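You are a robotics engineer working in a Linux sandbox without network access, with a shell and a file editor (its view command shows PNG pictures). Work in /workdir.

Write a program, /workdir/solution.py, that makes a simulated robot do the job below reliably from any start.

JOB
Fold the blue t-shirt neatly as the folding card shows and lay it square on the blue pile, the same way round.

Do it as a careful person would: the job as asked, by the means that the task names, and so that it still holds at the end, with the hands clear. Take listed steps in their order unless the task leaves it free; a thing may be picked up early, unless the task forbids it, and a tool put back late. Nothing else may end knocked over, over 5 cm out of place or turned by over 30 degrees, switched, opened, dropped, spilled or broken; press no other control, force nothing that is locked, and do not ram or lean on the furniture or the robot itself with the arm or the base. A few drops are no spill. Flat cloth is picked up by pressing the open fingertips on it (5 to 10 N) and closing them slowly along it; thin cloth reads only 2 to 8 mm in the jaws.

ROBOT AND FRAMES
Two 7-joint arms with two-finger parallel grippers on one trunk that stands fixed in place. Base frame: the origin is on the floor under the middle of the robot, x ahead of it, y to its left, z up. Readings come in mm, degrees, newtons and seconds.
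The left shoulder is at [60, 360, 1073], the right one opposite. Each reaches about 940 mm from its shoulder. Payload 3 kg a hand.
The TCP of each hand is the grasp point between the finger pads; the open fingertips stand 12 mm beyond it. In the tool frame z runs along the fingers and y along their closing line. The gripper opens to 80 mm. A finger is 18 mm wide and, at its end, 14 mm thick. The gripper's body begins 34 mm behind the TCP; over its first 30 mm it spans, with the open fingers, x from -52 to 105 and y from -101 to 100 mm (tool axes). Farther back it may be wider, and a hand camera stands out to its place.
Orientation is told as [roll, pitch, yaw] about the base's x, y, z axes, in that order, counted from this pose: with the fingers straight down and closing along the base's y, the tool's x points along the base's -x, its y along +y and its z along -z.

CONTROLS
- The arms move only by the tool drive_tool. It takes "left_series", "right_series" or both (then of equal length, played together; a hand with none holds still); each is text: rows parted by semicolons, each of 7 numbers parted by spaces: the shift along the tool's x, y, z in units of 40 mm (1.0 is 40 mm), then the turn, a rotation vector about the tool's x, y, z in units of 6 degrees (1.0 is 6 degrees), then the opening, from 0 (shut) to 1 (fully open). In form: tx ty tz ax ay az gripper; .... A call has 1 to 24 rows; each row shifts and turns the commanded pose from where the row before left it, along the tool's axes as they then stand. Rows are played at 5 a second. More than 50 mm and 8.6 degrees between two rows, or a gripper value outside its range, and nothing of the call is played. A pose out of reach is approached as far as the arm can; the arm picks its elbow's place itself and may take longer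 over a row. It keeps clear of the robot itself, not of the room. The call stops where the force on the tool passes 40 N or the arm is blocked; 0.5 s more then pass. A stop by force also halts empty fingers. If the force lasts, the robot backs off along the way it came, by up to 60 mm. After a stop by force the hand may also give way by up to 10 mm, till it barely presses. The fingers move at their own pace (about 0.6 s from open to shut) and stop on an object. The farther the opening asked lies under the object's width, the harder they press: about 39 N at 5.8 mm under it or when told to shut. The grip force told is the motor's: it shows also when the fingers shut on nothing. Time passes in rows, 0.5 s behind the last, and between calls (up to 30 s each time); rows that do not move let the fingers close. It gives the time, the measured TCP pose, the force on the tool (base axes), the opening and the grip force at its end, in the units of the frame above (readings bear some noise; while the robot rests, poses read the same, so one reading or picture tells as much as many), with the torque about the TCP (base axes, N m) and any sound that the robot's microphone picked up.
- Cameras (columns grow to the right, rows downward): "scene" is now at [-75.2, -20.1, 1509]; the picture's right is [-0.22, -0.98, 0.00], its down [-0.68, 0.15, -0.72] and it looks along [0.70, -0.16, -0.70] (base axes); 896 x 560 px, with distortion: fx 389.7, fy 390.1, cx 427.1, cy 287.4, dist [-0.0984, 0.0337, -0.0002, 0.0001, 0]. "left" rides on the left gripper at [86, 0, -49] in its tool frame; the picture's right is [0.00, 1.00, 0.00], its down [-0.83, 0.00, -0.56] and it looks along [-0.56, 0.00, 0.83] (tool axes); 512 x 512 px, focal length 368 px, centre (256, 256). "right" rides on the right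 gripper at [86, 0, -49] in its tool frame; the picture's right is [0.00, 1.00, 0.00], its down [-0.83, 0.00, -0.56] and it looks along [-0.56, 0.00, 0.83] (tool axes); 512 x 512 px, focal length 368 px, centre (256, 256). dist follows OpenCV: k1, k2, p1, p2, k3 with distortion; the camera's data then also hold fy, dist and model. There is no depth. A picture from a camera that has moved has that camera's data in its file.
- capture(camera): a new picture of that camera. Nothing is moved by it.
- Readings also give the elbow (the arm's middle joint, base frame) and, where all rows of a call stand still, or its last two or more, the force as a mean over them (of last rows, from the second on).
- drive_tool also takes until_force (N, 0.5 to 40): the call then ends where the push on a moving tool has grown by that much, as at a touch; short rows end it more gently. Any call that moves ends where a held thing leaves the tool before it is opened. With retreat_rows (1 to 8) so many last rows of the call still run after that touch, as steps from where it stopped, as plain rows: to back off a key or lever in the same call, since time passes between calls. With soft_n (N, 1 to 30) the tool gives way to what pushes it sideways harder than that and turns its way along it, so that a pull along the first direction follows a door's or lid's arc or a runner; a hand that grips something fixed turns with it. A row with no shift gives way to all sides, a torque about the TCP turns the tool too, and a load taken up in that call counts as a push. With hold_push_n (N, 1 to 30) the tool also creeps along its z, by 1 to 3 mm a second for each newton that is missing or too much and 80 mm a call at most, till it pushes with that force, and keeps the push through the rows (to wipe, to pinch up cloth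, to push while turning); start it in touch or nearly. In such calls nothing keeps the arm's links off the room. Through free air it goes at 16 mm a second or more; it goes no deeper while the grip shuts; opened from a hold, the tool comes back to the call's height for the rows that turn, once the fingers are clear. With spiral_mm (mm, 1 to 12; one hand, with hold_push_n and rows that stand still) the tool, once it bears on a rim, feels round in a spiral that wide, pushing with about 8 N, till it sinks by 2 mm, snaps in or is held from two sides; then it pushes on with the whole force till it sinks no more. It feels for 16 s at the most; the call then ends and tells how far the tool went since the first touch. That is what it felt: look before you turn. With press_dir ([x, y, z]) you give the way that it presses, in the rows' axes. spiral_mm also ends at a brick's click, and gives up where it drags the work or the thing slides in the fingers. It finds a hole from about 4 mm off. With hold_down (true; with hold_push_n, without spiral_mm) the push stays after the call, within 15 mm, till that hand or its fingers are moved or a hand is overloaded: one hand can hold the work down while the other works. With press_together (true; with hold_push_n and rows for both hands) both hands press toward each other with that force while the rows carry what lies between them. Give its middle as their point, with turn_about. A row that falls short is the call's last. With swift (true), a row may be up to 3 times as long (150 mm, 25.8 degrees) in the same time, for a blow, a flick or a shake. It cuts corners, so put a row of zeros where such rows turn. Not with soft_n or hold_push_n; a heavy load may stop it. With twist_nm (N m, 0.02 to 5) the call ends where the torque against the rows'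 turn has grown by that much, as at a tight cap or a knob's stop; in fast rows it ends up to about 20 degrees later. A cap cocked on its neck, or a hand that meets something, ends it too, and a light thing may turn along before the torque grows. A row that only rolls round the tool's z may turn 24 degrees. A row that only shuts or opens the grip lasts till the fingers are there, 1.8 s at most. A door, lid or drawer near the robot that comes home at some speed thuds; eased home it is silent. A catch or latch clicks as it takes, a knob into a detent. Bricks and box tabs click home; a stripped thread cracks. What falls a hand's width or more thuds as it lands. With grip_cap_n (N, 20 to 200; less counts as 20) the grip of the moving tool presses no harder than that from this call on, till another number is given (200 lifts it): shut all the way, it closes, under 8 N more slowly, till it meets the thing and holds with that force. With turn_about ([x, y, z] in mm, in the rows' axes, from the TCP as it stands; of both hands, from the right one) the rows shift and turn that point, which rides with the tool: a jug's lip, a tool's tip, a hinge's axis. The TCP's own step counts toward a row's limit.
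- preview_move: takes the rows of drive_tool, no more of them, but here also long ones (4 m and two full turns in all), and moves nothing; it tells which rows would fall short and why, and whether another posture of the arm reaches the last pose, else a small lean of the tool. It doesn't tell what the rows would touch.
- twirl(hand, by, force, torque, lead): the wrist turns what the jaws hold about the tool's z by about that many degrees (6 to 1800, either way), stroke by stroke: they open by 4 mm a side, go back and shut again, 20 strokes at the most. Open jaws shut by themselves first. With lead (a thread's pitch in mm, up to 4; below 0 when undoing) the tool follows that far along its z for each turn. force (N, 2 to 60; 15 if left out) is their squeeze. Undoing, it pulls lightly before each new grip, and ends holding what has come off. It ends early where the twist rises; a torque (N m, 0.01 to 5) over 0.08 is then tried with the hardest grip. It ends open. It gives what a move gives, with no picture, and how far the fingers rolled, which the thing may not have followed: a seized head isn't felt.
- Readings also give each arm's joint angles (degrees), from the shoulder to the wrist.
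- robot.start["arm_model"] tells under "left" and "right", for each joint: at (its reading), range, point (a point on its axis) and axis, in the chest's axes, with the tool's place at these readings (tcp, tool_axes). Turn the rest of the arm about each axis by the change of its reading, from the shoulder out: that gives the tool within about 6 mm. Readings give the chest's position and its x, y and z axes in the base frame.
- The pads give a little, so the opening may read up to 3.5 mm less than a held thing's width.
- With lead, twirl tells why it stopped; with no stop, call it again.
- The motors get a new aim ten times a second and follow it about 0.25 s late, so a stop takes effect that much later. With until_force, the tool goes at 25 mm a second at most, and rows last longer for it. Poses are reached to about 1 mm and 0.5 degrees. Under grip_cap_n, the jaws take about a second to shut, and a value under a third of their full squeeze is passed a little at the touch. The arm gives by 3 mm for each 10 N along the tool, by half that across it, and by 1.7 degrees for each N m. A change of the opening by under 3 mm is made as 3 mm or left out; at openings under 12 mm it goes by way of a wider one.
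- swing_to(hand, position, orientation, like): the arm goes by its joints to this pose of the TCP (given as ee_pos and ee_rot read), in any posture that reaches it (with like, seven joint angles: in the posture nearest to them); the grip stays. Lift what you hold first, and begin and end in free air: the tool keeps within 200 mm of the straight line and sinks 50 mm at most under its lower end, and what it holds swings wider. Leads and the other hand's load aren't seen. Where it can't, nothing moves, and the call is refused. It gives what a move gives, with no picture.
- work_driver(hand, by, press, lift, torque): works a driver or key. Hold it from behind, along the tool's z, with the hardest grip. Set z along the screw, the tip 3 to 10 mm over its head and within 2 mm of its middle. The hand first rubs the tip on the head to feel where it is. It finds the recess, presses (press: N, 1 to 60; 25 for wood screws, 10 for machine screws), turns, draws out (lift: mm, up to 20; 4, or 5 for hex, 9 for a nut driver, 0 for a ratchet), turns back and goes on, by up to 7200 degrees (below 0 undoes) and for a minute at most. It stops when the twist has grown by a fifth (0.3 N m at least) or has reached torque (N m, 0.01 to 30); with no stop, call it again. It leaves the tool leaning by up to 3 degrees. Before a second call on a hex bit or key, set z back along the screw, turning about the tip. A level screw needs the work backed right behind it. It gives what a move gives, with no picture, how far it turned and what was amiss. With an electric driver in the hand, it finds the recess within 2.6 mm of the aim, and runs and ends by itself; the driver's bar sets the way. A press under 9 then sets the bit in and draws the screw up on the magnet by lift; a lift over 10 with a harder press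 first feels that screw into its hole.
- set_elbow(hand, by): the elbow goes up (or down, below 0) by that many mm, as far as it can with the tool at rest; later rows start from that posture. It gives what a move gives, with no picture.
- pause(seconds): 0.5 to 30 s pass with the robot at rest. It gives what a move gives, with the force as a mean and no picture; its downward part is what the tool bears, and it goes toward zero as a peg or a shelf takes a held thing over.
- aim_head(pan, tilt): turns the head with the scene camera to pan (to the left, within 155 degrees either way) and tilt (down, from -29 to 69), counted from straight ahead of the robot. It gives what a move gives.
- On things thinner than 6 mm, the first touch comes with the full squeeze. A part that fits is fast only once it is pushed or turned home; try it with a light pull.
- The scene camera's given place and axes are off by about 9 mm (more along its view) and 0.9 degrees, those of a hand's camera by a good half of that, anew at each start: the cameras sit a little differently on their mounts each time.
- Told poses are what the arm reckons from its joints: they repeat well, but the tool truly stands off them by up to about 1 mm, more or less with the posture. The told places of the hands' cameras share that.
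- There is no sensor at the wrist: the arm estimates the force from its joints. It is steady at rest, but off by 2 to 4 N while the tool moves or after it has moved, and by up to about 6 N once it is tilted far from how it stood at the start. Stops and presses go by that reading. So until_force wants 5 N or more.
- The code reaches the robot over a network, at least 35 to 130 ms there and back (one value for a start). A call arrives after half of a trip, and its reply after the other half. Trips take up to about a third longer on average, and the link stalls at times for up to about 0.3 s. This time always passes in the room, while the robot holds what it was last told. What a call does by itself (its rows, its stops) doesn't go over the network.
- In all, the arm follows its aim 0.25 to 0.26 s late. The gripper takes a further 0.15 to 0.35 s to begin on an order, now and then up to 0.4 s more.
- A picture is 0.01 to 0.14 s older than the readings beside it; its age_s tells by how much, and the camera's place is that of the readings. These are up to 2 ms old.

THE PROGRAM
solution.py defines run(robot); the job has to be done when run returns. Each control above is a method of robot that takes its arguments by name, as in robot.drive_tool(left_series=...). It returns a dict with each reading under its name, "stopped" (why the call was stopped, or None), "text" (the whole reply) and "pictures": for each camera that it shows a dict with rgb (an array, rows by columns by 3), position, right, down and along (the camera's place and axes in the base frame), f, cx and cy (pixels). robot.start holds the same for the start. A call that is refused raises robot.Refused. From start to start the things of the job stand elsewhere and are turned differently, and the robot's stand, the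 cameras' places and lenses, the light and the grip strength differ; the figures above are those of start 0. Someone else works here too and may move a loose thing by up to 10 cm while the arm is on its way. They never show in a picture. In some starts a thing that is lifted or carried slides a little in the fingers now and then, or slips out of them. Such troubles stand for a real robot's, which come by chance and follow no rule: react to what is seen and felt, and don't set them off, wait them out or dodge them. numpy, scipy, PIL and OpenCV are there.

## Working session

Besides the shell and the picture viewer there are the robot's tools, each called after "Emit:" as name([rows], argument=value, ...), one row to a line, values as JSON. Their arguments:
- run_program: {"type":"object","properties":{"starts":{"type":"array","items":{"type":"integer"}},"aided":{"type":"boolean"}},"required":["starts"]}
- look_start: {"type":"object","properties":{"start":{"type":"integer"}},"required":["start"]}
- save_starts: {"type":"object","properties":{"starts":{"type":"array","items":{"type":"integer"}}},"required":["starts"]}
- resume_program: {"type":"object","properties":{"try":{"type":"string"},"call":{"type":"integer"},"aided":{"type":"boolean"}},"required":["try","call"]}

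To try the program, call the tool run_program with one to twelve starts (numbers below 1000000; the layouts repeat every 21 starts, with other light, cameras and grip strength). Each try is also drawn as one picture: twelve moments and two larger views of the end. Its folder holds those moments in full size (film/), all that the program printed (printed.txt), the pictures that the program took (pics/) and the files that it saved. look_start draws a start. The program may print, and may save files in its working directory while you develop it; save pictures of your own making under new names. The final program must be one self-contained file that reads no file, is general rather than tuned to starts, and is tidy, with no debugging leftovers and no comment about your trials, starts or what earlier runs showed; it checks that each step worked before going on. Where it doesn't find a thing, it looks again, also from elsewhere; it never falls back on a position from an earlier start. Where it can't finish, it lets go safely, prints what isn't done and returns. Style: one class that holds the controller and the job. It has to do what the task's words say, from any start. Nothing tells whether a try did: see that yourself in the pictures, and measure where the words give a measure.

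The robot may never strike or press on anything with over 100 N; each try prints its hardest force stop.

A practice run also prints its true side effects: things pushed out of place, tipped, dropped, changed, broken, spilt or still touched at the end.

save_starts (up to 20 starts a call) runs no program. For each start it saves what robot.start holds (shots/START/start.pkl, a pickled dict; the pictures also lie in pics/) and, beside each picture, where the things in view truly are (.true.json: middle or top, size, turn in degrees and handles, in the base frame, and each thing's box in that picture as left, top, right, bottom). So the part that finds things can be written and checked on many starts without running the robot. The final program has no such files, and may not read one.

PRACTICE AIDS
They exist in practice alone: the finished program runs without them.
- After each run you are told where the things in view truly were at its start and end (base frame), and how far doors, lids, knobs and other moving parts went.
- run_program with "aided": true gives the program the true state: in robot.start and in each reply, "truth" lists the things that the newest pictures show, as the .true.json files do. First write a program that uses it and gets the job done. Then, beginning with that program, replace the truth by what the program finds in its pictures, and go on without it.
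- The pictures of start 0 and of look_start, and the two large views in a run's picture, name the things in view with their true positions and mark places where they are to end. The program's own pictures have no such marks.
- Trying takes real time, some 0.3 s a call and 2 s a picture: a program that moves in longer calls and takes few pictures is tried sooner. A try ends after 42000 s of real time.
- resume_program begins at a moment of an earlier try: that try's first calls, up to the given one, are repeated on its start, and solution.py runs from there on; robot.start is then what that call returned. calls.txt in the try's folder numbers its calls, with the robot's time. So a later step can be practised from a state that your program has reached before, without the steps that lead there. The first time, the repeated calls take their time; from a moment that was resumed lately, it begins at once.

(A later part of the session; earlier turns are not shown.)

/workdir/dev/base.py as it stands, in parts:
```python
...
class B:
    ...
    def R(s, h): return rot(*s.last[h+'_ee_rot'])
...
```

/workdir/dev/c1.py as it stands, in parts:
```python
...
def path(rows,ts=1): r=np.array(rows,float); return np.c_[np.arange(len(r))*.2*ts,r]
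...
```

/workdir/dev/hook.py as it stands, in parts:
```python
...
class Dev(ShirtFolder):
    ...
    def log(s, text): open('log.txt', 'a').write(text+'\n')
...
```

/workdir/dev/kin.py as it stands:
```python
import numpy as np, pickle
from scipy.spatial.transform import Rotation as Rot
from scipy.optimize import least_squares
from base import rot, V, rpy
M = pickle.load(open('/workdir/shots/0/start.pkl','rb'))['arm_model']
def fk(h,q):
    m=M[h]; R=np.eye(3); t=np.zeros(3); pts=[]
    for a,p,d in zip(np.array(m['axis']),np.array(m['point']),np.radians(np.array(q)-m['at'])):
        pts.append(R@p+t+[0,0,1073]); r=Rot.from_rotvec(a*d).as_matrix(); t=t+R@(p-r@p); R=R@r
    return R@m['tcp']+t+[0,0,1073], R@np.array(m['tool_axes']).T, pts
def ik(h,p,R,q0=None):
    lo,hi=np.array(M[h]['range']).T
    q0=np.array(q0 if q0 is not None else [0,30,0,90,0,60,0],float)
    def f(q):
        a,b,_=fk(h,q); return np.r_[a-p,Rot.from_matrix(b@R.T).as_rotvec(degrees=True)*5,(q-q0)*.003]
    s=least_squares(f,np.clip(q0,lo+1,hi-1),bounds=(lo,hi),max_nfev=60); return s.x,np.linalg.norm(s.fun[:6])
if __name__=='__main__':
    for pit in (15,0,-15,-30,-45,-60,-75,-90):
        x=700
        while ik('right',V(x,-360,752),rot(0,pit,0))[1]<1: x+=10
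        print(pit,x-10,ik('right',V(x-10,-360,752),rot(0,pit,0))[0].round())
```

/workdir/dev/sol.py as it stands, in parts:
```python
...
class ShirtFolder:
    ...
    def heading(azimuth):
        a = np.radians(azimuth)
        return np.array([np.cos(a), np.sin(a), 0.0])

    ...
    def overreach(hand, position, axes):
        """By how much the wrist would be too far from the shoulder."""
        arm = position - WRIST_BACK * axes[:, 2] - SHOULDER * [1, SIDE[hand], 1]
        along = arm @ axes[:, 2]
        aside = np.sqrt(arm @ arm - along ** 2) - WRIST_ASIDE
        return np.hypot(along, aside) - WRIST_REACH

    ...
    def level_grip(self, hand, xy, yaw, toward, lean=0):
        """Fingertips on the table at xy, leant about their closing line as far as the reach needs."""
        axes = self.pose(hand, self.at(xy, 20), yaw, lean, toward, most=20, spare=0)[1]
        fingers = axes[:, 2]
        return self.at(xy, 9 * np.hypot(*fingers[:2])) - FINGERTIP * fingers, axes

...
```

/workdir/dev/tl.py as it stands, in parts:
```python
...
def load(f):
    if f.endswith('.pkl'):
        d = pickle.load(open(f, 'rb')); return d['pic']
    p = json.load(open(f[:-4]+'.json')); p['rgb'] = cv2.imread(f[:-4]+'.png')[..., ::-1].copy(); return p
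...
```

View /workdir/pics/a.jpg

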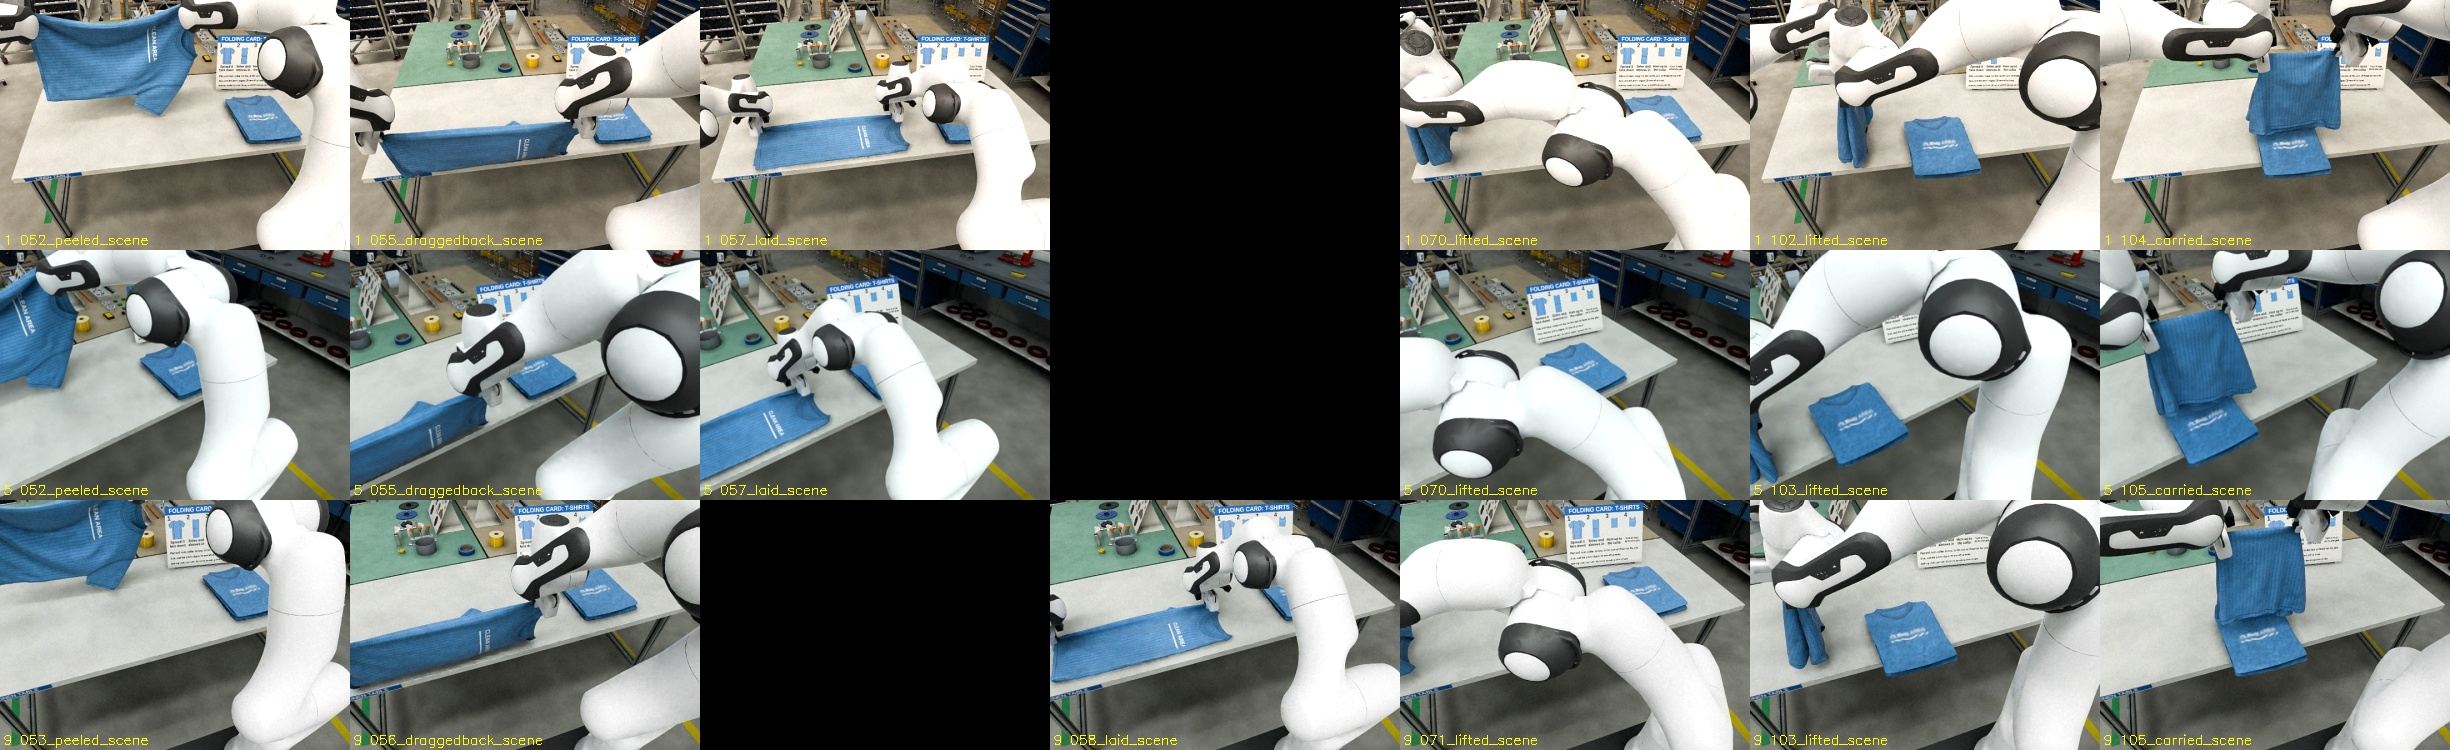

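```bash
cd /workdir; python dev/s.py '025_start1,025_start5,025_start9,025_start10' 'returnpile_right@1,fetchpile_right@3' 4 420 380,880,-500,0,790; grep -h -A1 "== fetch_pile\|== lay_on_pile" runs/025_start{1,5,9,10}/log.txt | sed -e 's/ L\[.*own/ own/' | cut -c1-330
```

```text
89 == fetch_pile t110.5 own[[858,325,742],[568,330,749],[704,313,749],[790,303,755]] neck[726,341,742] o0.30 top788 F[-1,-2,-1] folded blue [639,-262,769]/None folded blue [645,-272,749]/None @03:01
   found ((([ 769.6, -675. ]), 0.0, 353.0, 282.0), (([ 637.2, -265.5]), -1.1232986450195312, 353.4614732650241, 283.0044259346482))
--
107 == lay_on_pile t140.8 own[[770,-127,752],[753,-480,746],[814,-353,778],[790,-187,783]] neck[836,-304,749] o0.35 top819 F[0,1,-3] folded blue [639,-262,769]/None folded blue [645,-272,749]/None @03:10
   found (570.5, 863.5, {'left': 847.5, 'right': 586.5}, {'left': 34.97914674074957, 'right': 38.97914674074957})
--
89 == fetch_pile t127.7 own[[746,300,751],[555,319,742],[651,309,745],[679,247,752]] neck[655,322,742] o0.29 top784 F[0,-1,2] folded blue [603,-265,769]/None folded blue [609,-274,749]/None @03:07
   found ((([ 708.1, -705.8]), 1.3478872776031494, 354.03142354912166, 283.43919723729687), (([ 599.2, -268.2]), 0.9430552124977112, 357.4371741824429, 285.4880734566505))
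--
108 == lay_on_pile t158.1 own[[735,-149,786],[742,-433,741],[778,-375,749],[701,-235,784]] neck[792,-249,757] o0.34 top813 F[1,0,1] folded blue [597,-266,769]/None folded blue [603,-275,749]/None @03:15
   found (524.5, 804.5, {'left': 788.5, 'right': 540.5}, {'left': 22.535241369717028, 'right': 30.535241369717028})
--
90 == fetch_pile t129.1 own[[744,306,755],[547,331,748],[660,317,748],[680,242,753]] neck[650,318,742] o0.27 top792 F[1,1,0] folded blue [605,-268,769]/None folded blue [611,-279,749]/None @03:06
   found ((([ 746.9, -747.7]), 1.8476102352142334, 352.59079133037244, 282.14356387328337), (([ 600.3, -272.6]), 0.9669255018234253, 355.27851628896866, 284.6683190559903))
--
108 == lay_on_pile t164.2 own[[735,-184,788],[753,-468,745],[783,-378,764],[684,-256,790]] neck[799,-296,767] o0.33 top814 F[2,2,1] folded blue [605,-268,769]/None folded blue [611,-279,749]/None @03:16
   found (538.0, 808.0, {'left': 792.0, 'right': 554.0}, {'left': 29.68492942574838, 'right': 31.68492942574838})
--
89 == fetch_pile t118.4 own[[753,311,742],[559,329,744],[649,279,746],[719,240,752]] neck[640,304,745] o0.28 top782 F[0,0,0] folded blue [604,-267,769]/None folded blue [611,-283,749]/None @03:04
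   found ((([ 706.3, -656.5]), 0.9793196320533752, 353.6320978819198, 283.18085175107626), (([ 599.3, -274.9]), 1.2188751697540283, 356.8341346249211, 291.3595910606648))
--
107 == lay_on_pile t147.5 own[[711,-124,779],[717,-435,742],[770,-318,762],[673,-221,784]] neck[771,-267,752] o0.32 top817 F[1,0,0] folded blue [570,-265,769]/None folded blue [587,-280,705]/None @03:13
   found (530.0, 807.0, {'left': 791.0, 'right': 546.0}, {'left': 28.759886158116956, 'right': 39.759886158116956})
```

View /workdir/pics/a.jpg

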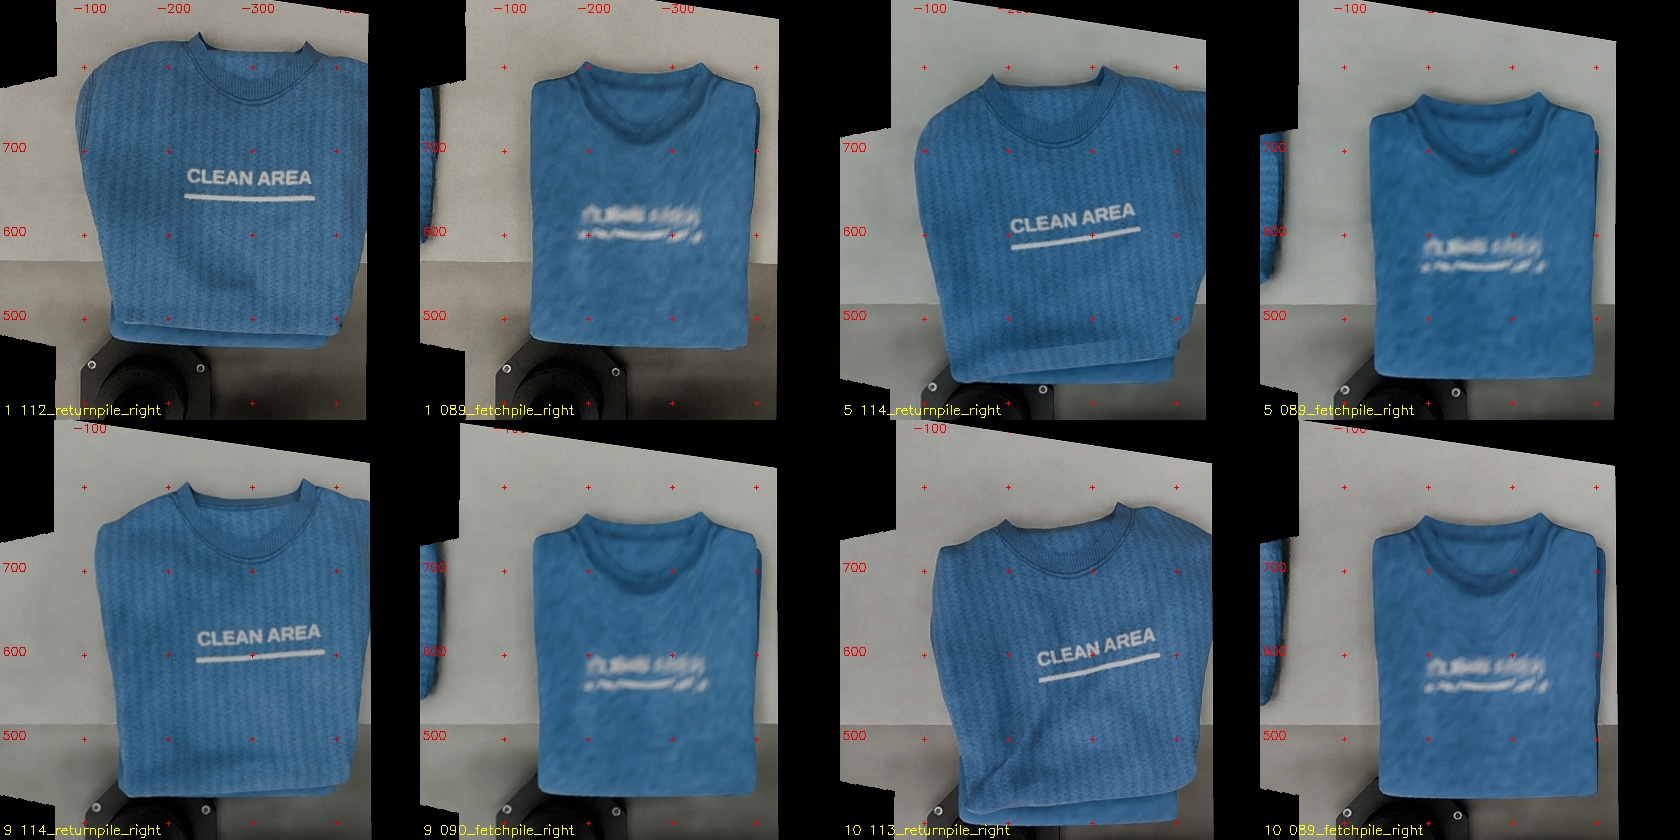

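```bash
cd /workdir; for b in 017 020 025; do for d in $(ls -d runs/${b}_* | sort -V); do echo -n "${d#runs/} "; grep -m1 " pressed" $d/log.txt | sed -e 's/.*pressed t[0-9.]* //; s/ J\[.*//; s/ F.*//' | tr '\n' ' '; grep -m1 " pinched" $d/log.txt | sed -e 's/.*pinched t[0-9.]* //; s/ J\[.*//; s/ F.*//' | tr '\n' ' '; grep -m1 " hanging" $d/log.txt | grep -o "w[0-9.]*" | head -2 | tr '\n' ' '; echo; done; done; python dev/s.py 025 'takeside_left,pinched_left@0' 8 230
```

```text
017_start0 L[811,80,759] w30.8 R[636,-204,756] w30.0 L[811,79,759] w2.7 R[636,-204,755] w1.9 w2.7 w1.9 
017_start1 L[824,55,760] w30.8 R[629,-214,755] w30.8 L[825,54,759] w2.4 R[631,-214,755] w3.0 w2.4 w2.6 
017_start2 L[727,39,759] w30.0 R[540,-233,756] w30.0 L[728,39,759] w3.3 R[541,-233,756] w4.2 w3.3 w3.9 
017_start3 L[848,60,761] w30.1 R[657,-215,757] w30.3 L[849,59,760] w3.0 R[657,-216,755] w3.1 w2.1 w2.5 
017_start4 L[780,79,759] w30.1 R[630,-212,756] w30.7 L[781,79,758] w1.9 R[631,-211,755] w5.4 w1.9 w2.9 
017_start5 L[772,5,759] w30.4 R[600,-278,756] w30.2 L[773,4,759] w2.7 R[601,-278,755] w2.6 w2.6 w2.4 
017_start6 L[838,68,760] w30.0 R[660,-213,755] w30.4 L[838,66,760] w1.9 R[661,-213,755] w2.7 w1.9 w2.3 
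017_start7 L[745,-9,759] w30.2 R[555,-278,760] w30.4 L[746,-9,758] w3.2 R[555,-278,756] w2.7 w3.1 w2.7 
017_start8 L[781,82,759] w30.3 R[629,-212,755] w30.4 L[781,82,758] w2.0 R[630,-212,755] w3.1 w2.0 w2.7 
017_start9 L[775,45,758] w30.2 R[612,-243,757] w30.5 L[775,45,757] w2.9 R[613,-243,755] w2.9 w2.6 w1.9 
017_start10 L[836,40,762] w30.8 R[638,-229,756] w30.0 L[837,40,761] w4.3 R[639,-229,754] w2.7 w4.1 w2.2 
017_start11 L[754,22,760] w30.8 R[595,-269,756] w30.0 L[754,22,759] w3.0 R[596,-269,756] w3.0 w3.0 w3.0 
020_start0 L[811,82,761] w30.8 R[636,-202,756] w30.0 L[812,81,761] w3.0 R[637,-202,755] w3.0 w3.0 w2.7 
020_start1 L[827,57,763] w30.8 R[630,-213,755] w30.8 L[827,56,762] w2.2 R[631,-214,755] w3.6 w2.2 w3.2 
020_start2 L[727,37,759] w30.0 R[541,-234,757] w30.0 L[727,37,759] w3.3 R[541,-235,756] w3.6 w3.3 w3.0 
020_start3 L[849,62,766] w30.0 R[656,-216,757] w30.3 L[850,61,764] w2.1 R[656,-216,755] w1.5 w2.1 w1.3 
020_start4 L[780,81,759] w30.1 R[631,-212,756] w30.7 L[780,80,759] w2.6 R[631,-211,756] w2.9 w2.6 w2.6 
020_start5 L[771,5,760] w30.4 R[599,-279,756] w30.2 L[772,5,759] w3.4 R[600,-279,755] w1.1 w3.0 w1.1 
020_start6 L[841,69,764] w30.0 R[661,-213,756] w30.4 L[841,68,762] w2.3 R[662,-212,755] w3.4 w2.3 w2.3 
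020_start7 L[744,-8,759] w30.2 R[554,-279,759] w30.4 L[745,-9,759] w2.4 R[555,-279,756] w2.4 w2.4 w2.4 
020_start8 L[780,80,760] w30.3 R[629,-212,756] w30.4 L[780,80,758] w3.1 R[630,-212,755] w3.4 w3.1 w2.9 
020_start9 L[775,44,759] w30.2 R[610,-243,758] w30.5 L[775,44,759] w3.1 R[611,-243,756] w2.6 w3.1 w2.4 
020_start10 L[838,40,766] w30.5 R[637,-229,756] w30.0 L[838,39,763] w2.2 R[638,-228,754] w3.5 w2.2 w3.0 
020_start11 L[756,22,760] w30.8 R[594,-268,757] w30.0 L[756,22,759] w3.0 R[594,-268,755] w3.0 w3.0 w2.7 
025_start0 L[812,81,760] w30.8 R[636,-202,755] w30.0 L[812,80,760] w2.3 R[636,-202,755] w3.4 w2.3 w3.0 
025_start1 L[825,57,762] w30.8 R[630,-213,755] w30.8 L[825,56,762] w2.8 R[632,-212,755] w3.6 w2.8 w2.8 
025_start2 L[726,39,759] w30.0 R[540,-233,756] w30.0 L[727,39,759] w2.7 R[541,-233,756] w3.6 w2.7 w3.3 
025_start3 L[850,62,765] w30.1 R[656,-216,758] w30.3 L[851,60,763] w0.0 R[656,-216,755] w2.4 w0.0 w2.5 
025_start4 L[781,80,758] w30.1 R[628,-212,756] w30.7 L[781,79,758] w3.8 R[629,-211,755] w3.2 w3.5 w2.6 
025_start5 L[773,5,760] w30.4 R[599,-277,756] w30.2 L[773,5,759] w2.4 R[599,-277,755] w3.4 w2.2 w3.0 
025_start6 L[841,67,764] w30.0 R[660,-214,756] w30.4 L[841,66,762] w1.9 R[661,-214,755] w3.0 w1.9 w2.7 
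025_start7 L[744,-8,759] w30.2 R[554,-280,758] w30.4 L[744,-9,759] w2.7 R[554,-280,756] w2.7 w2.7 w2.7 
025_start8 L[780,80,759] w30.3 R[629,-213,756] w30.4 L[780,79,759] w3.9 R[630,-213,755] w3.2 w3.7 w1.9 
025_start9 L[774,46,760] w30.2 R[611,-243,758] w30.5 L[775,46,759] w2.6 R[612,-243,755] w3.6 w2.6 w1.9 
025_start10 L[838,42,766] w30.2 R[638,-230,755] w30.0 L[839,40,763] w2.2 R[638,-230,754] w2.4 w2.2 w1.9 
025_start11 L[755,24,760] w30.8 R[595,-270,756] w30.0 L[756,24,759] w3.4 R[595,-270,755] w1.9 w3.0 w1.9 
```

View /workdir/pics/a.jpg

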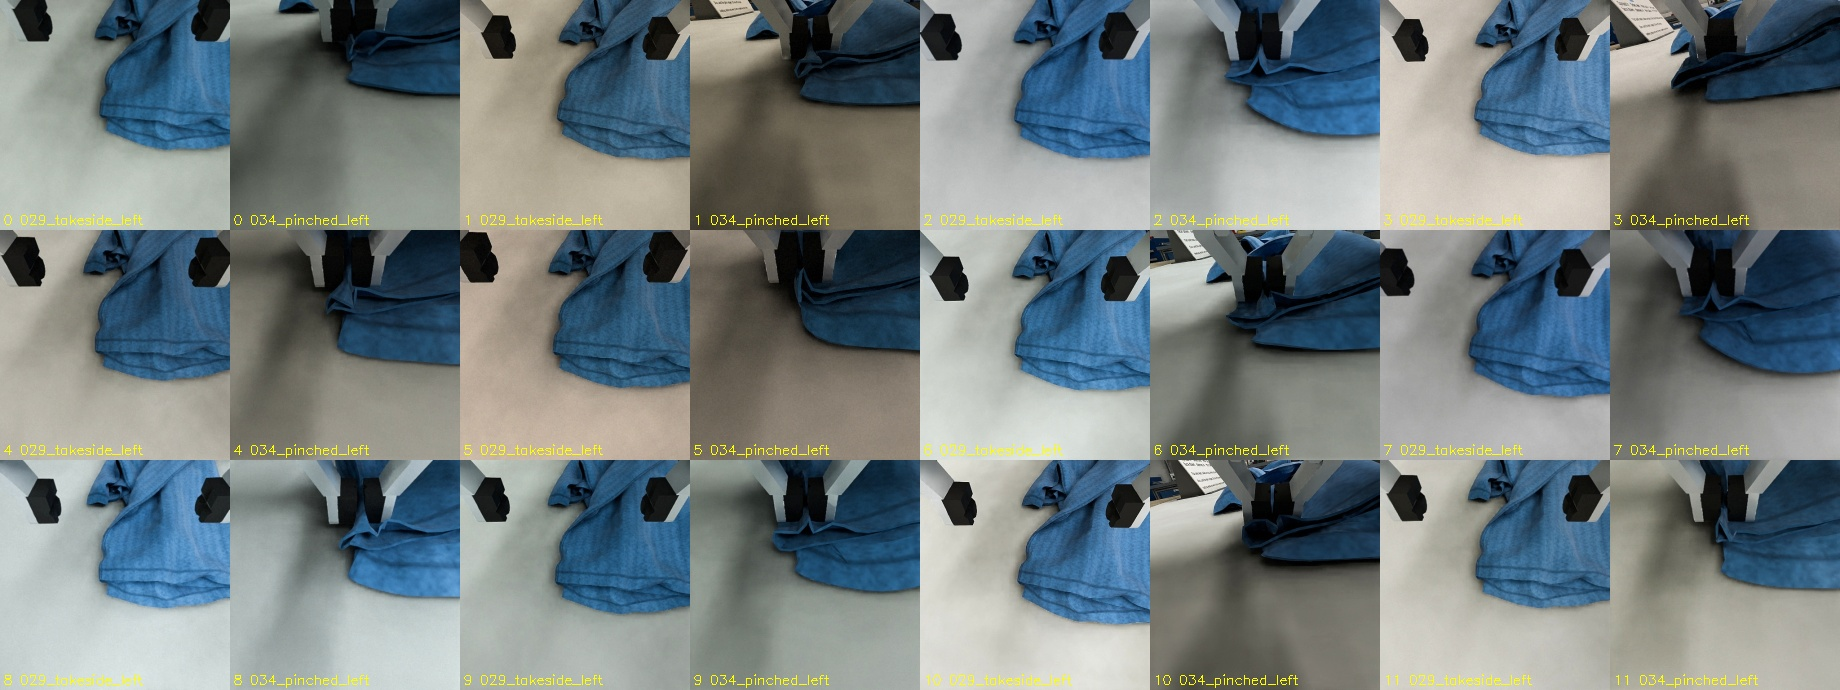

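```bash
cd /workdir; cat dev/r4.py dev/r6.py | cut -c1-260; sed -n 28,36p runs/025_start3/calls.txt | cut -c1-400; cat > dev/k3.py <<'E'
import sys; sys.path.insert(0,'/workdir/dev')
from kin import *
from sol import ShirtFolder
import re,glob,json
F=ShirtFolder.__new__(ShirtFolder); F.table=740.
for s in range(12):
    L=open('/workdir/runs/025_start%d/log.txt'%s).read()
    l=[x for x in L.split('\n') if ' pinched' in x][0]
    q=eval(re.search(r'J(\[.*?\])',l)[1]); p,R,_=fk('left',q)
    f=re.search(r'found \(\(\[ *([-\d.]+), *([-\d.]+)\]\), \(.*?\), ([-\d.]+)',L); c=np.array([float(f[1]),float(f[2])]); turn=float(f[3])
    xy=c-(9*F.heading(turn)+22*F.heading(turn+90))[:2]; t=''
    for across in (0,15,30,45):
        P,A=F.level_grip('left',xy,turn-105+across,turn-105+across); t+=' | %d: over %.0f lean %.0f'%(across,F.overreach('left',P,A),np.degrees(np.arccos(-A[2,2])))
    print(s,q,'roll %.1f'%np.degrees(np.arcsin(R[2,1])),'turn %.0f'%turn,t)
E
python dev/k3.py
```

```text
def run(robot):
    s = Dev(Spy(robot)); k=START%12; s.watch(); s.p['joints']=1
    s.p.update(tuck=[(75,215),(55,215),(75,215),(95,215),(75,215),(75,245)][k%6], slide=[0,0,40][k%3], flip=[1,1,1,0][k%4],
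               last=[(24,.85),(14,.6),(24,.85),(34,1.)][(k//3)%4], close=(0.,) if k%2 else (.5,0.), hem=(30 if k not in (2,5,7,11) else 0,9,22,.38))
    s.log(str({a:b for a,b in s.p.items() if a!='watch'}))
    s.stages('survey','calibrate','find_front_edge','feel_table','find_pile','take_side','spread','fold_near_side','fold_far_side','fold_hem','turn_onto_pile','final')
def run(robot):
    s = Dev(Spy(robot)); k=START%12; s.p['joints']=1
    s.p.update(tilt=[40,0,75,110][k%4], low=[550,525,575][k%3], closing=[55,45][k//6], hem_open=[.55,.45][k%2], fold_open=[.6,.8][(k//2)%2], pivot=[65,50][(k//3)%2], push_lean=[32,25][k%2])
    s.log(str(s.p))
    s.stages('survey','calibrate','find_front_edge','feel_table','find_pile','take_side','spread','fold_near_side','fold_far_side','fold_far_sleeve','fold_hem','turn_over','fetch_pile','lay_on_pile','return_pile','final')
28 26.7 s drive_tool
29 26.8 s capture
30 26.9 s capture
31 28.9 s drive_tool
32 29.8 s drive_tool
33 35.4 s drive_tool
34 35.5 s capture
35 35.6 s capture
36 39.2 s drive_tool
0 [11, 75, 15, 47, 0, 55, -78] roll 0.3 turn 13  | 0: over -0 lean 16 | 15: over -0 lean 8 | 30: over -1 lean 6 | 45: over -1 lean 5
1 [12, 81, 16, 36, 5, 56, -85] roll 4.5 turn 10  | 0: over 21 lean 20 | 15: over 5 lean 20 | 30: over -3 lean 17 | 45: over -4 lean 14
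2 [25, 59, 1, 73, -1, 48, -67] roll -0.0 turn 12  | 0: over -46 lean 0 | 15: over -46 lean 0 | 30: over -46 lean 0 | 45: over -46 lean 0Traceback (most recent call last):
  File "/workdir/dev/k3.py", line 10, in <module>
    f=re.search(r'found \(\(\[ *([-\d.]+), *([-\d.]+)\]\), \(.*?\), ([-\d.]+)',L); c=np.array([float(f[1]),float(f[2])]); turn=float(f[3])
                                                                                                     ~^^^
TypeError: 'NoneType' object is not subscriptable
```

```bash
cd /workdir; grep -A1 "== take_side" runs/025_start3/log.txt | tail -1 | cut -c1-200; sed -i 's/f=re.search(r.found.*; c=np/f=re.search(r"found \\(\\(\\[ *([-\\d.]+) *, *([-\\d.]+) *\\]\\), \\(.*?\\), ([-\\d.]+)",L); c=np/' dev/k3.py; python dev/k3.py; for s in 0 1 3 6 10; do grep -m1 " pinched" runs/017_start$s/log.txt | cut -c1-150; done
```

```text
   found (([853.1,  81. ]), ([ 645.1, -200.6]), 10.633711618442387, (([854.3,  79.3]), ([ 641., -208.])))
0 [11, 75, 15, 47, 0, 55, -78] roll 0.3 turn 13  | 0: over -0 lean 16 | 15: over -0 lean 8 | 30: over -1 lean 6 | 45: over -1 lean 5
1 [12, 81, 16, 36, 5, 56, -85] roll 4.5 turn 10  | 0: over 21 lean 20 | 15: over 5 lean 20 | 30: over -3 lean 17 | 45: over -4 lean 14
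2 [25, 59, 1, 73, -1, 48, -67] roll -0.0 turn 12  | 0: over -46 lean 0 | 15: over -46 lean 0 | 30: over -46 lean 0 | 45: over -46 lean 0
3 [9, 86, 26, 32, -4, 49, -86] roll 11.6 turn 11  | 0: over 41 lean 20 | 15: over 25 lean 20 | 30: over 12 lean 20 | 45: over 3 lean 20
4 [21, 68, 1, 57, -1, 55, -65] roll -0.0 turn 18  | 0: over -14 lean 0 | 15: over -14 lean 0 | 30: over -14 lean 0 | 45: over -14 lean 0
5 [22, 74, 7, 46, -1, 58, -66] roll -0.4 turn 14  | 0: over 0 lean 6 | 15: over -0 lean 4 | 30: over 0 lean 3 | 45: over -1 lean 3
6 [10, 81, 19, 38, 3, 50, -84] roll 8.0 turn 13  | 0: over 30 lean 20 | 15: over 14 lean 20 | 30: over 1 lean 20 | 45: over -3 lean 18
7 [25, 69, 5, 55, -6, 56, -64] roll 0.3 turn 11  | 0: over -9 lean 0 | 15: over -9 lean 0 | 30: over -9 lean 0 | 45: over -9 lean nan
8 [17, 68, 7, 57, -8, 56, -63] roll -0.5 turn 18  | 0: over -14 lean 0 | 15: over -14 lean nan | 30: over -14 lean nan | 45: over -14 lean 0
9 [24, 70, 0, 54, 1, 56, -66] roll -0.3 turn 16  | 0: over -6 lean 0 | 15: over -6 lean 0 | 30: over -6 lean 0 | 45: over -6 lean nan
10 [14, 83, 16, 35, 8, 49, -89] roll 10.6 turn 9  | 0: over 39 lean 20 | 15: over 23 lean 20 | 30: over 10 lean 20 | 45: over -0 lean 20
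11 [25, 67, 1, 58, -1, 55, -62] roll -0.0 turn 16  | 0: over -15 lean nan | 15: over -15 lean 0 | 30: over -15 lean 0 | 45: over -15 lean nan
35 pinched t37.4 L[811,79,759] w2.7 R[636,-204,755] w1.9 J[18,76,4,43,-2,58,-42][15,39,0,114,-1,26,18] F6,6 @20:51
35 pinched t32.6 L[825,54,759] w2.4 R[631,-214,755] w3.0 J[17,78,7,42,5,51,-50][19,38,-4,116,5,26,16] F6,6 @20:49
35 pinched t34.2 L[849,59,760] w3.0 R[657,-216,755] w3.1 J[12,83,18,36,-3,47,-51][18,41,-4,110,5,29,15] F7,6 @20:50
35 pinched t32.6 L[838,66,760] w1.9 R[661,-213,755] w2.7 J[14,77,11,44,4,46,-50][17,41,-3,109,4,29,13] F6,8 @20:49
35 pinched t32.1 L[837,40,761] w4.3 R[639,-229,754] w2.7 J[17,81,8,37,9,48,-54][15,39,-2,115,4,26,16] F7,6 @20:46/workdir/dev/k3.py:13: RuntimeWarning: invalid value encountered in arccos
  P,A=F.level_grip('left',xy,turn-105+across,turn-105+across); t+=' | %d: over %.0f lean %.0f'%(across,F.overreach('left',P,A),np.degrees(np.arccos(-A[2,2])))
```

```bash
cd /workdir; python dev/s.py '017_start0,017_start1,017_start3,017_start4,017_start6,017_start8,017_start9,017_start10' 'pinched_left@0' 8 230; python - <<'E'
import json,numpy as np
for s in range(21):
    t=[x for x in json.load(open('/workdir/shots/%d/pics/000_scene.true.json'%s)) if isinstance(x,dict) and x.get('name')=='blue t-shirt'] if False else None
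import glob
for s in range(21):
    f=glob.glob('/workdir/shots/%d/pics/*scene.true.json'%s)[0]; d=json.load(open(f))
    d=d if isinstance(d,list) else d.get('things',d)
    t=[x for x in d if x['name']=='blue t-shirt']
    p=[x for x in d if 'folded' in x['name']]
    if t:
        c=np.array(t[0]['own_corners'][0]); print(s,c.round(),'%.0f'%np.hypot(c[0]-60,c[1]-360),[np.round(x.get('centre',x.get('top',x.get('middle')))).tolist() for x in p][:1],[x.get('turn_deg',x.get('turn')) for x in p][:1], list(p[0].keys()) if s==0 else '')
E
O=b python dev/s.py '025_start3,025_start10' 'takeside_left' 2 500 770,910,-20,140,752
```

```text
Traceback (most recent call last):
  File "<stdin>", line 11, in <module>
IndexError: list index out of range
```

View /workdir/pics/a.jpg

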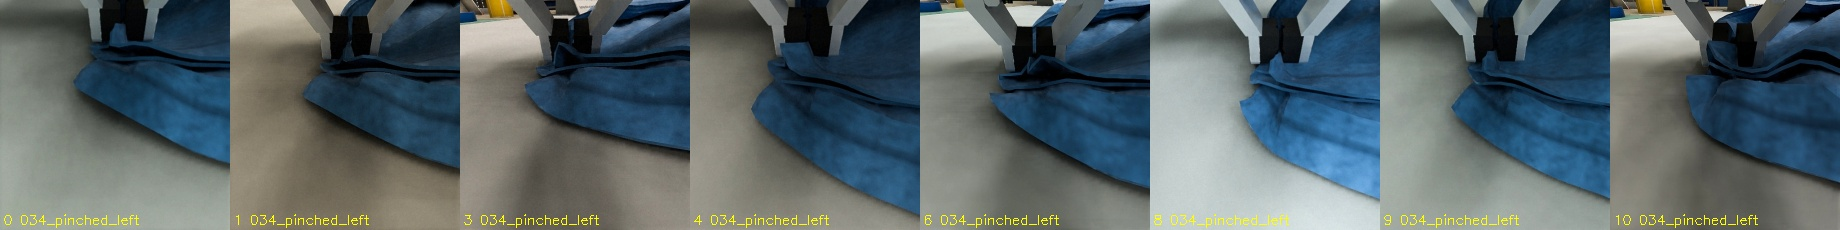

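View /workdir/pics/b.jpg

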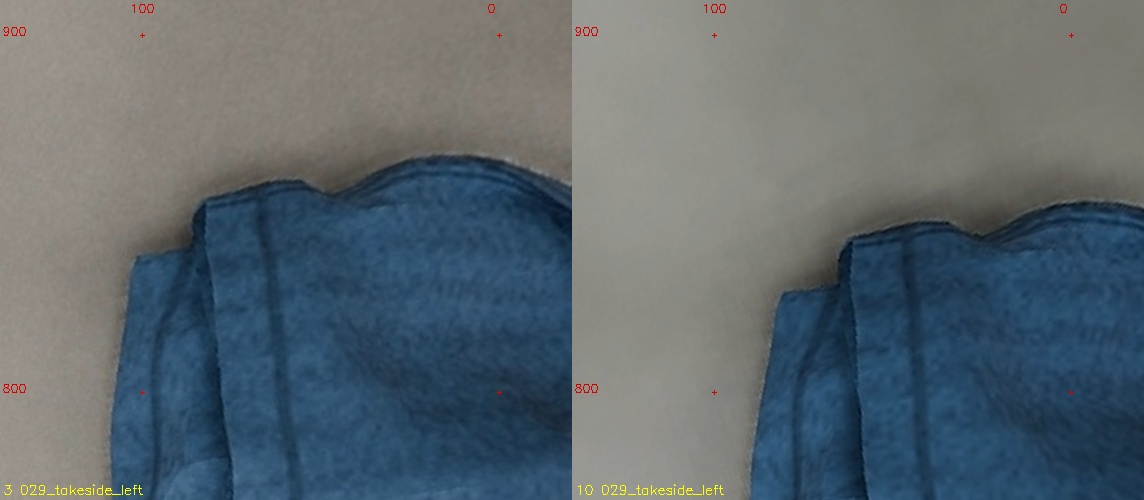

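```bash
cd /workdir; ls shots/0 shots/0/pics; python - <<'E'
import json,numpy as np,glob
for s in range(21):
    f=[x for x in glob.glob('/workdir/shots/%d/**/*.true.json'%s,recursive=True) if 'scene' in x][0]; d=json.load(open(f))
    if s==0: print(str(d)[:900])
    d=d if isinstance(d,list) else d.get('things',d)
    t=[x for x in d if x['name']=='blue t-shirt']
    p=[x for x in d if 'folded' in x['name']]
    if t:
        c=np.array(t[0]['own_corners'][0]); print(s,c.round(),'%.0f'%np.hypot(c[0]-60,c[1]-360),[{k:v for k,v in x.items() if k in('centre','turn','turn_deg','yaw')} for x in p][:1])
E
```

```text
shots/0:
pics
start.pkl

shots/0/pics:
000_left.json
000_left.png
000_left.true.json
000_right.json
000_right.png
000_right.true.json
000_scene.json
000_scene.png
000_scene.true.json
{'time_s': 0.0, 'things': [{'name': 'blue t-shirt', 'centre': [755.0, -169.0, 755.0], 'corners': [[801.0, -419.0, 760.0], [802.0, 121.0, 744.0], [608.0, 72.0, 756.0], [726.0, -424.0, 751.0]], 'top_z': 796.0, 'own_corners': [[814.0, 105.0, 755.0], [786.0, 92.0, 742.0], [859.0, -56.0, 771.0], [624.0, -208.0, 751.0]], 'lies_open': 0.32, 'neck': [786.0, -319.0, 747.0], 'box': [309, 245, 497, 328]}]}
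0 [814. 105. 755.] 796 []
1 [829.  80. 755.] 818 []
2 [732.  64. 755.] 734 []
3 [853.  82. 755.] 840 []
4 [781. 108. 755.] 764 []
5 [774.  31. 755.] 786 []
6 [844.  89. 755.] 830 []
7 [750.  17. 755.] 771 []
8 [782. 107. 755.] 765 []
9 [778.  71. 755.] 774 []
10 [842.  62. 755.] 837 [{'centre': [710.0, -654.0, 769.0], 'yaw': -89.0}]
11 [756.  47. 755.] 763 []
12 [798.  -8. 755.] 825 []
13 [794. 104. 755.] 777 []
14 [793.  97. 755.] 779 []
15 [774.  23. 755.] 790 []
16 [792. 125. 755.] 769 [{'centre': [764.0, -671.0, 769.0], 'yaw': -87.0}]
17 [799. 133. 755.] 773 []
18 [780.  17. 755.] 798 []
19 [811. 129. 755.] 786 []
20 [778.  22. 755.] 794 []
```

```bash
cd /workdir; for d in runs/0{17,20,25}_*; do a=$(grep "== survey" $d/log.txt | grep -o "neck\[[^]]*\]"); b=$(grep "== find_pile" $d/log.txt | head -1| grep -o "neck\[[^]]*\]"); [ "$a" != "$b" ] && echo $d $a $b; done; cat runs/025_start1/printed.txt | cut -c1-600; grep -il "someone\|slip" runs/*/printed.txt runs/*/calls.txt | head; python - <<'E'
import re,glob
for d in sorted(glob.glob('/workdir/runs/0[12]*_start*')):
    try: L=open(d+'/log.txt').read()
    except: continue
    m=re.findall(r'folded blue \[(\d+),(-\d+),769\]',L)
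    if m and d.split('/')[-1][:3] in('020','025'): print(d.split('/')[-1],m[0],end='; ')
E
```

```text
020_start0 ('767', '-701'); 020_start1 ('772', '-670'); 020_start10 ('710', '-654'); 020_start11 ('752', '-702'); 020_start2 ('711', '-717'); 020_start3 ('780', '-671'); 020_start4 ('766', '-695'); 020_start5 ('710', '-704'); 020_start6 ('768', '-655'); 020_start7 ('716', '-699'); 020_start8 ('760', '-654'); 020_start9 ('749', '-745'); 025_start0 ('767', '-701'); 025_start1 ('772', '-670'); 025_start10 ('710', '-654'); 025_start11 ('752', '-702'); 025_start2 ('711', '-717'); 025_start3 ('780', '-671'); 025_start4 ('766', '-695'); 025_start5 ('710', '-704'); 025_start6 ('768', '-655'); 025_start7 ('716', '-699'); 025_start8 ('760', '-654'); 025_start9 ('749', '-745'); 
```

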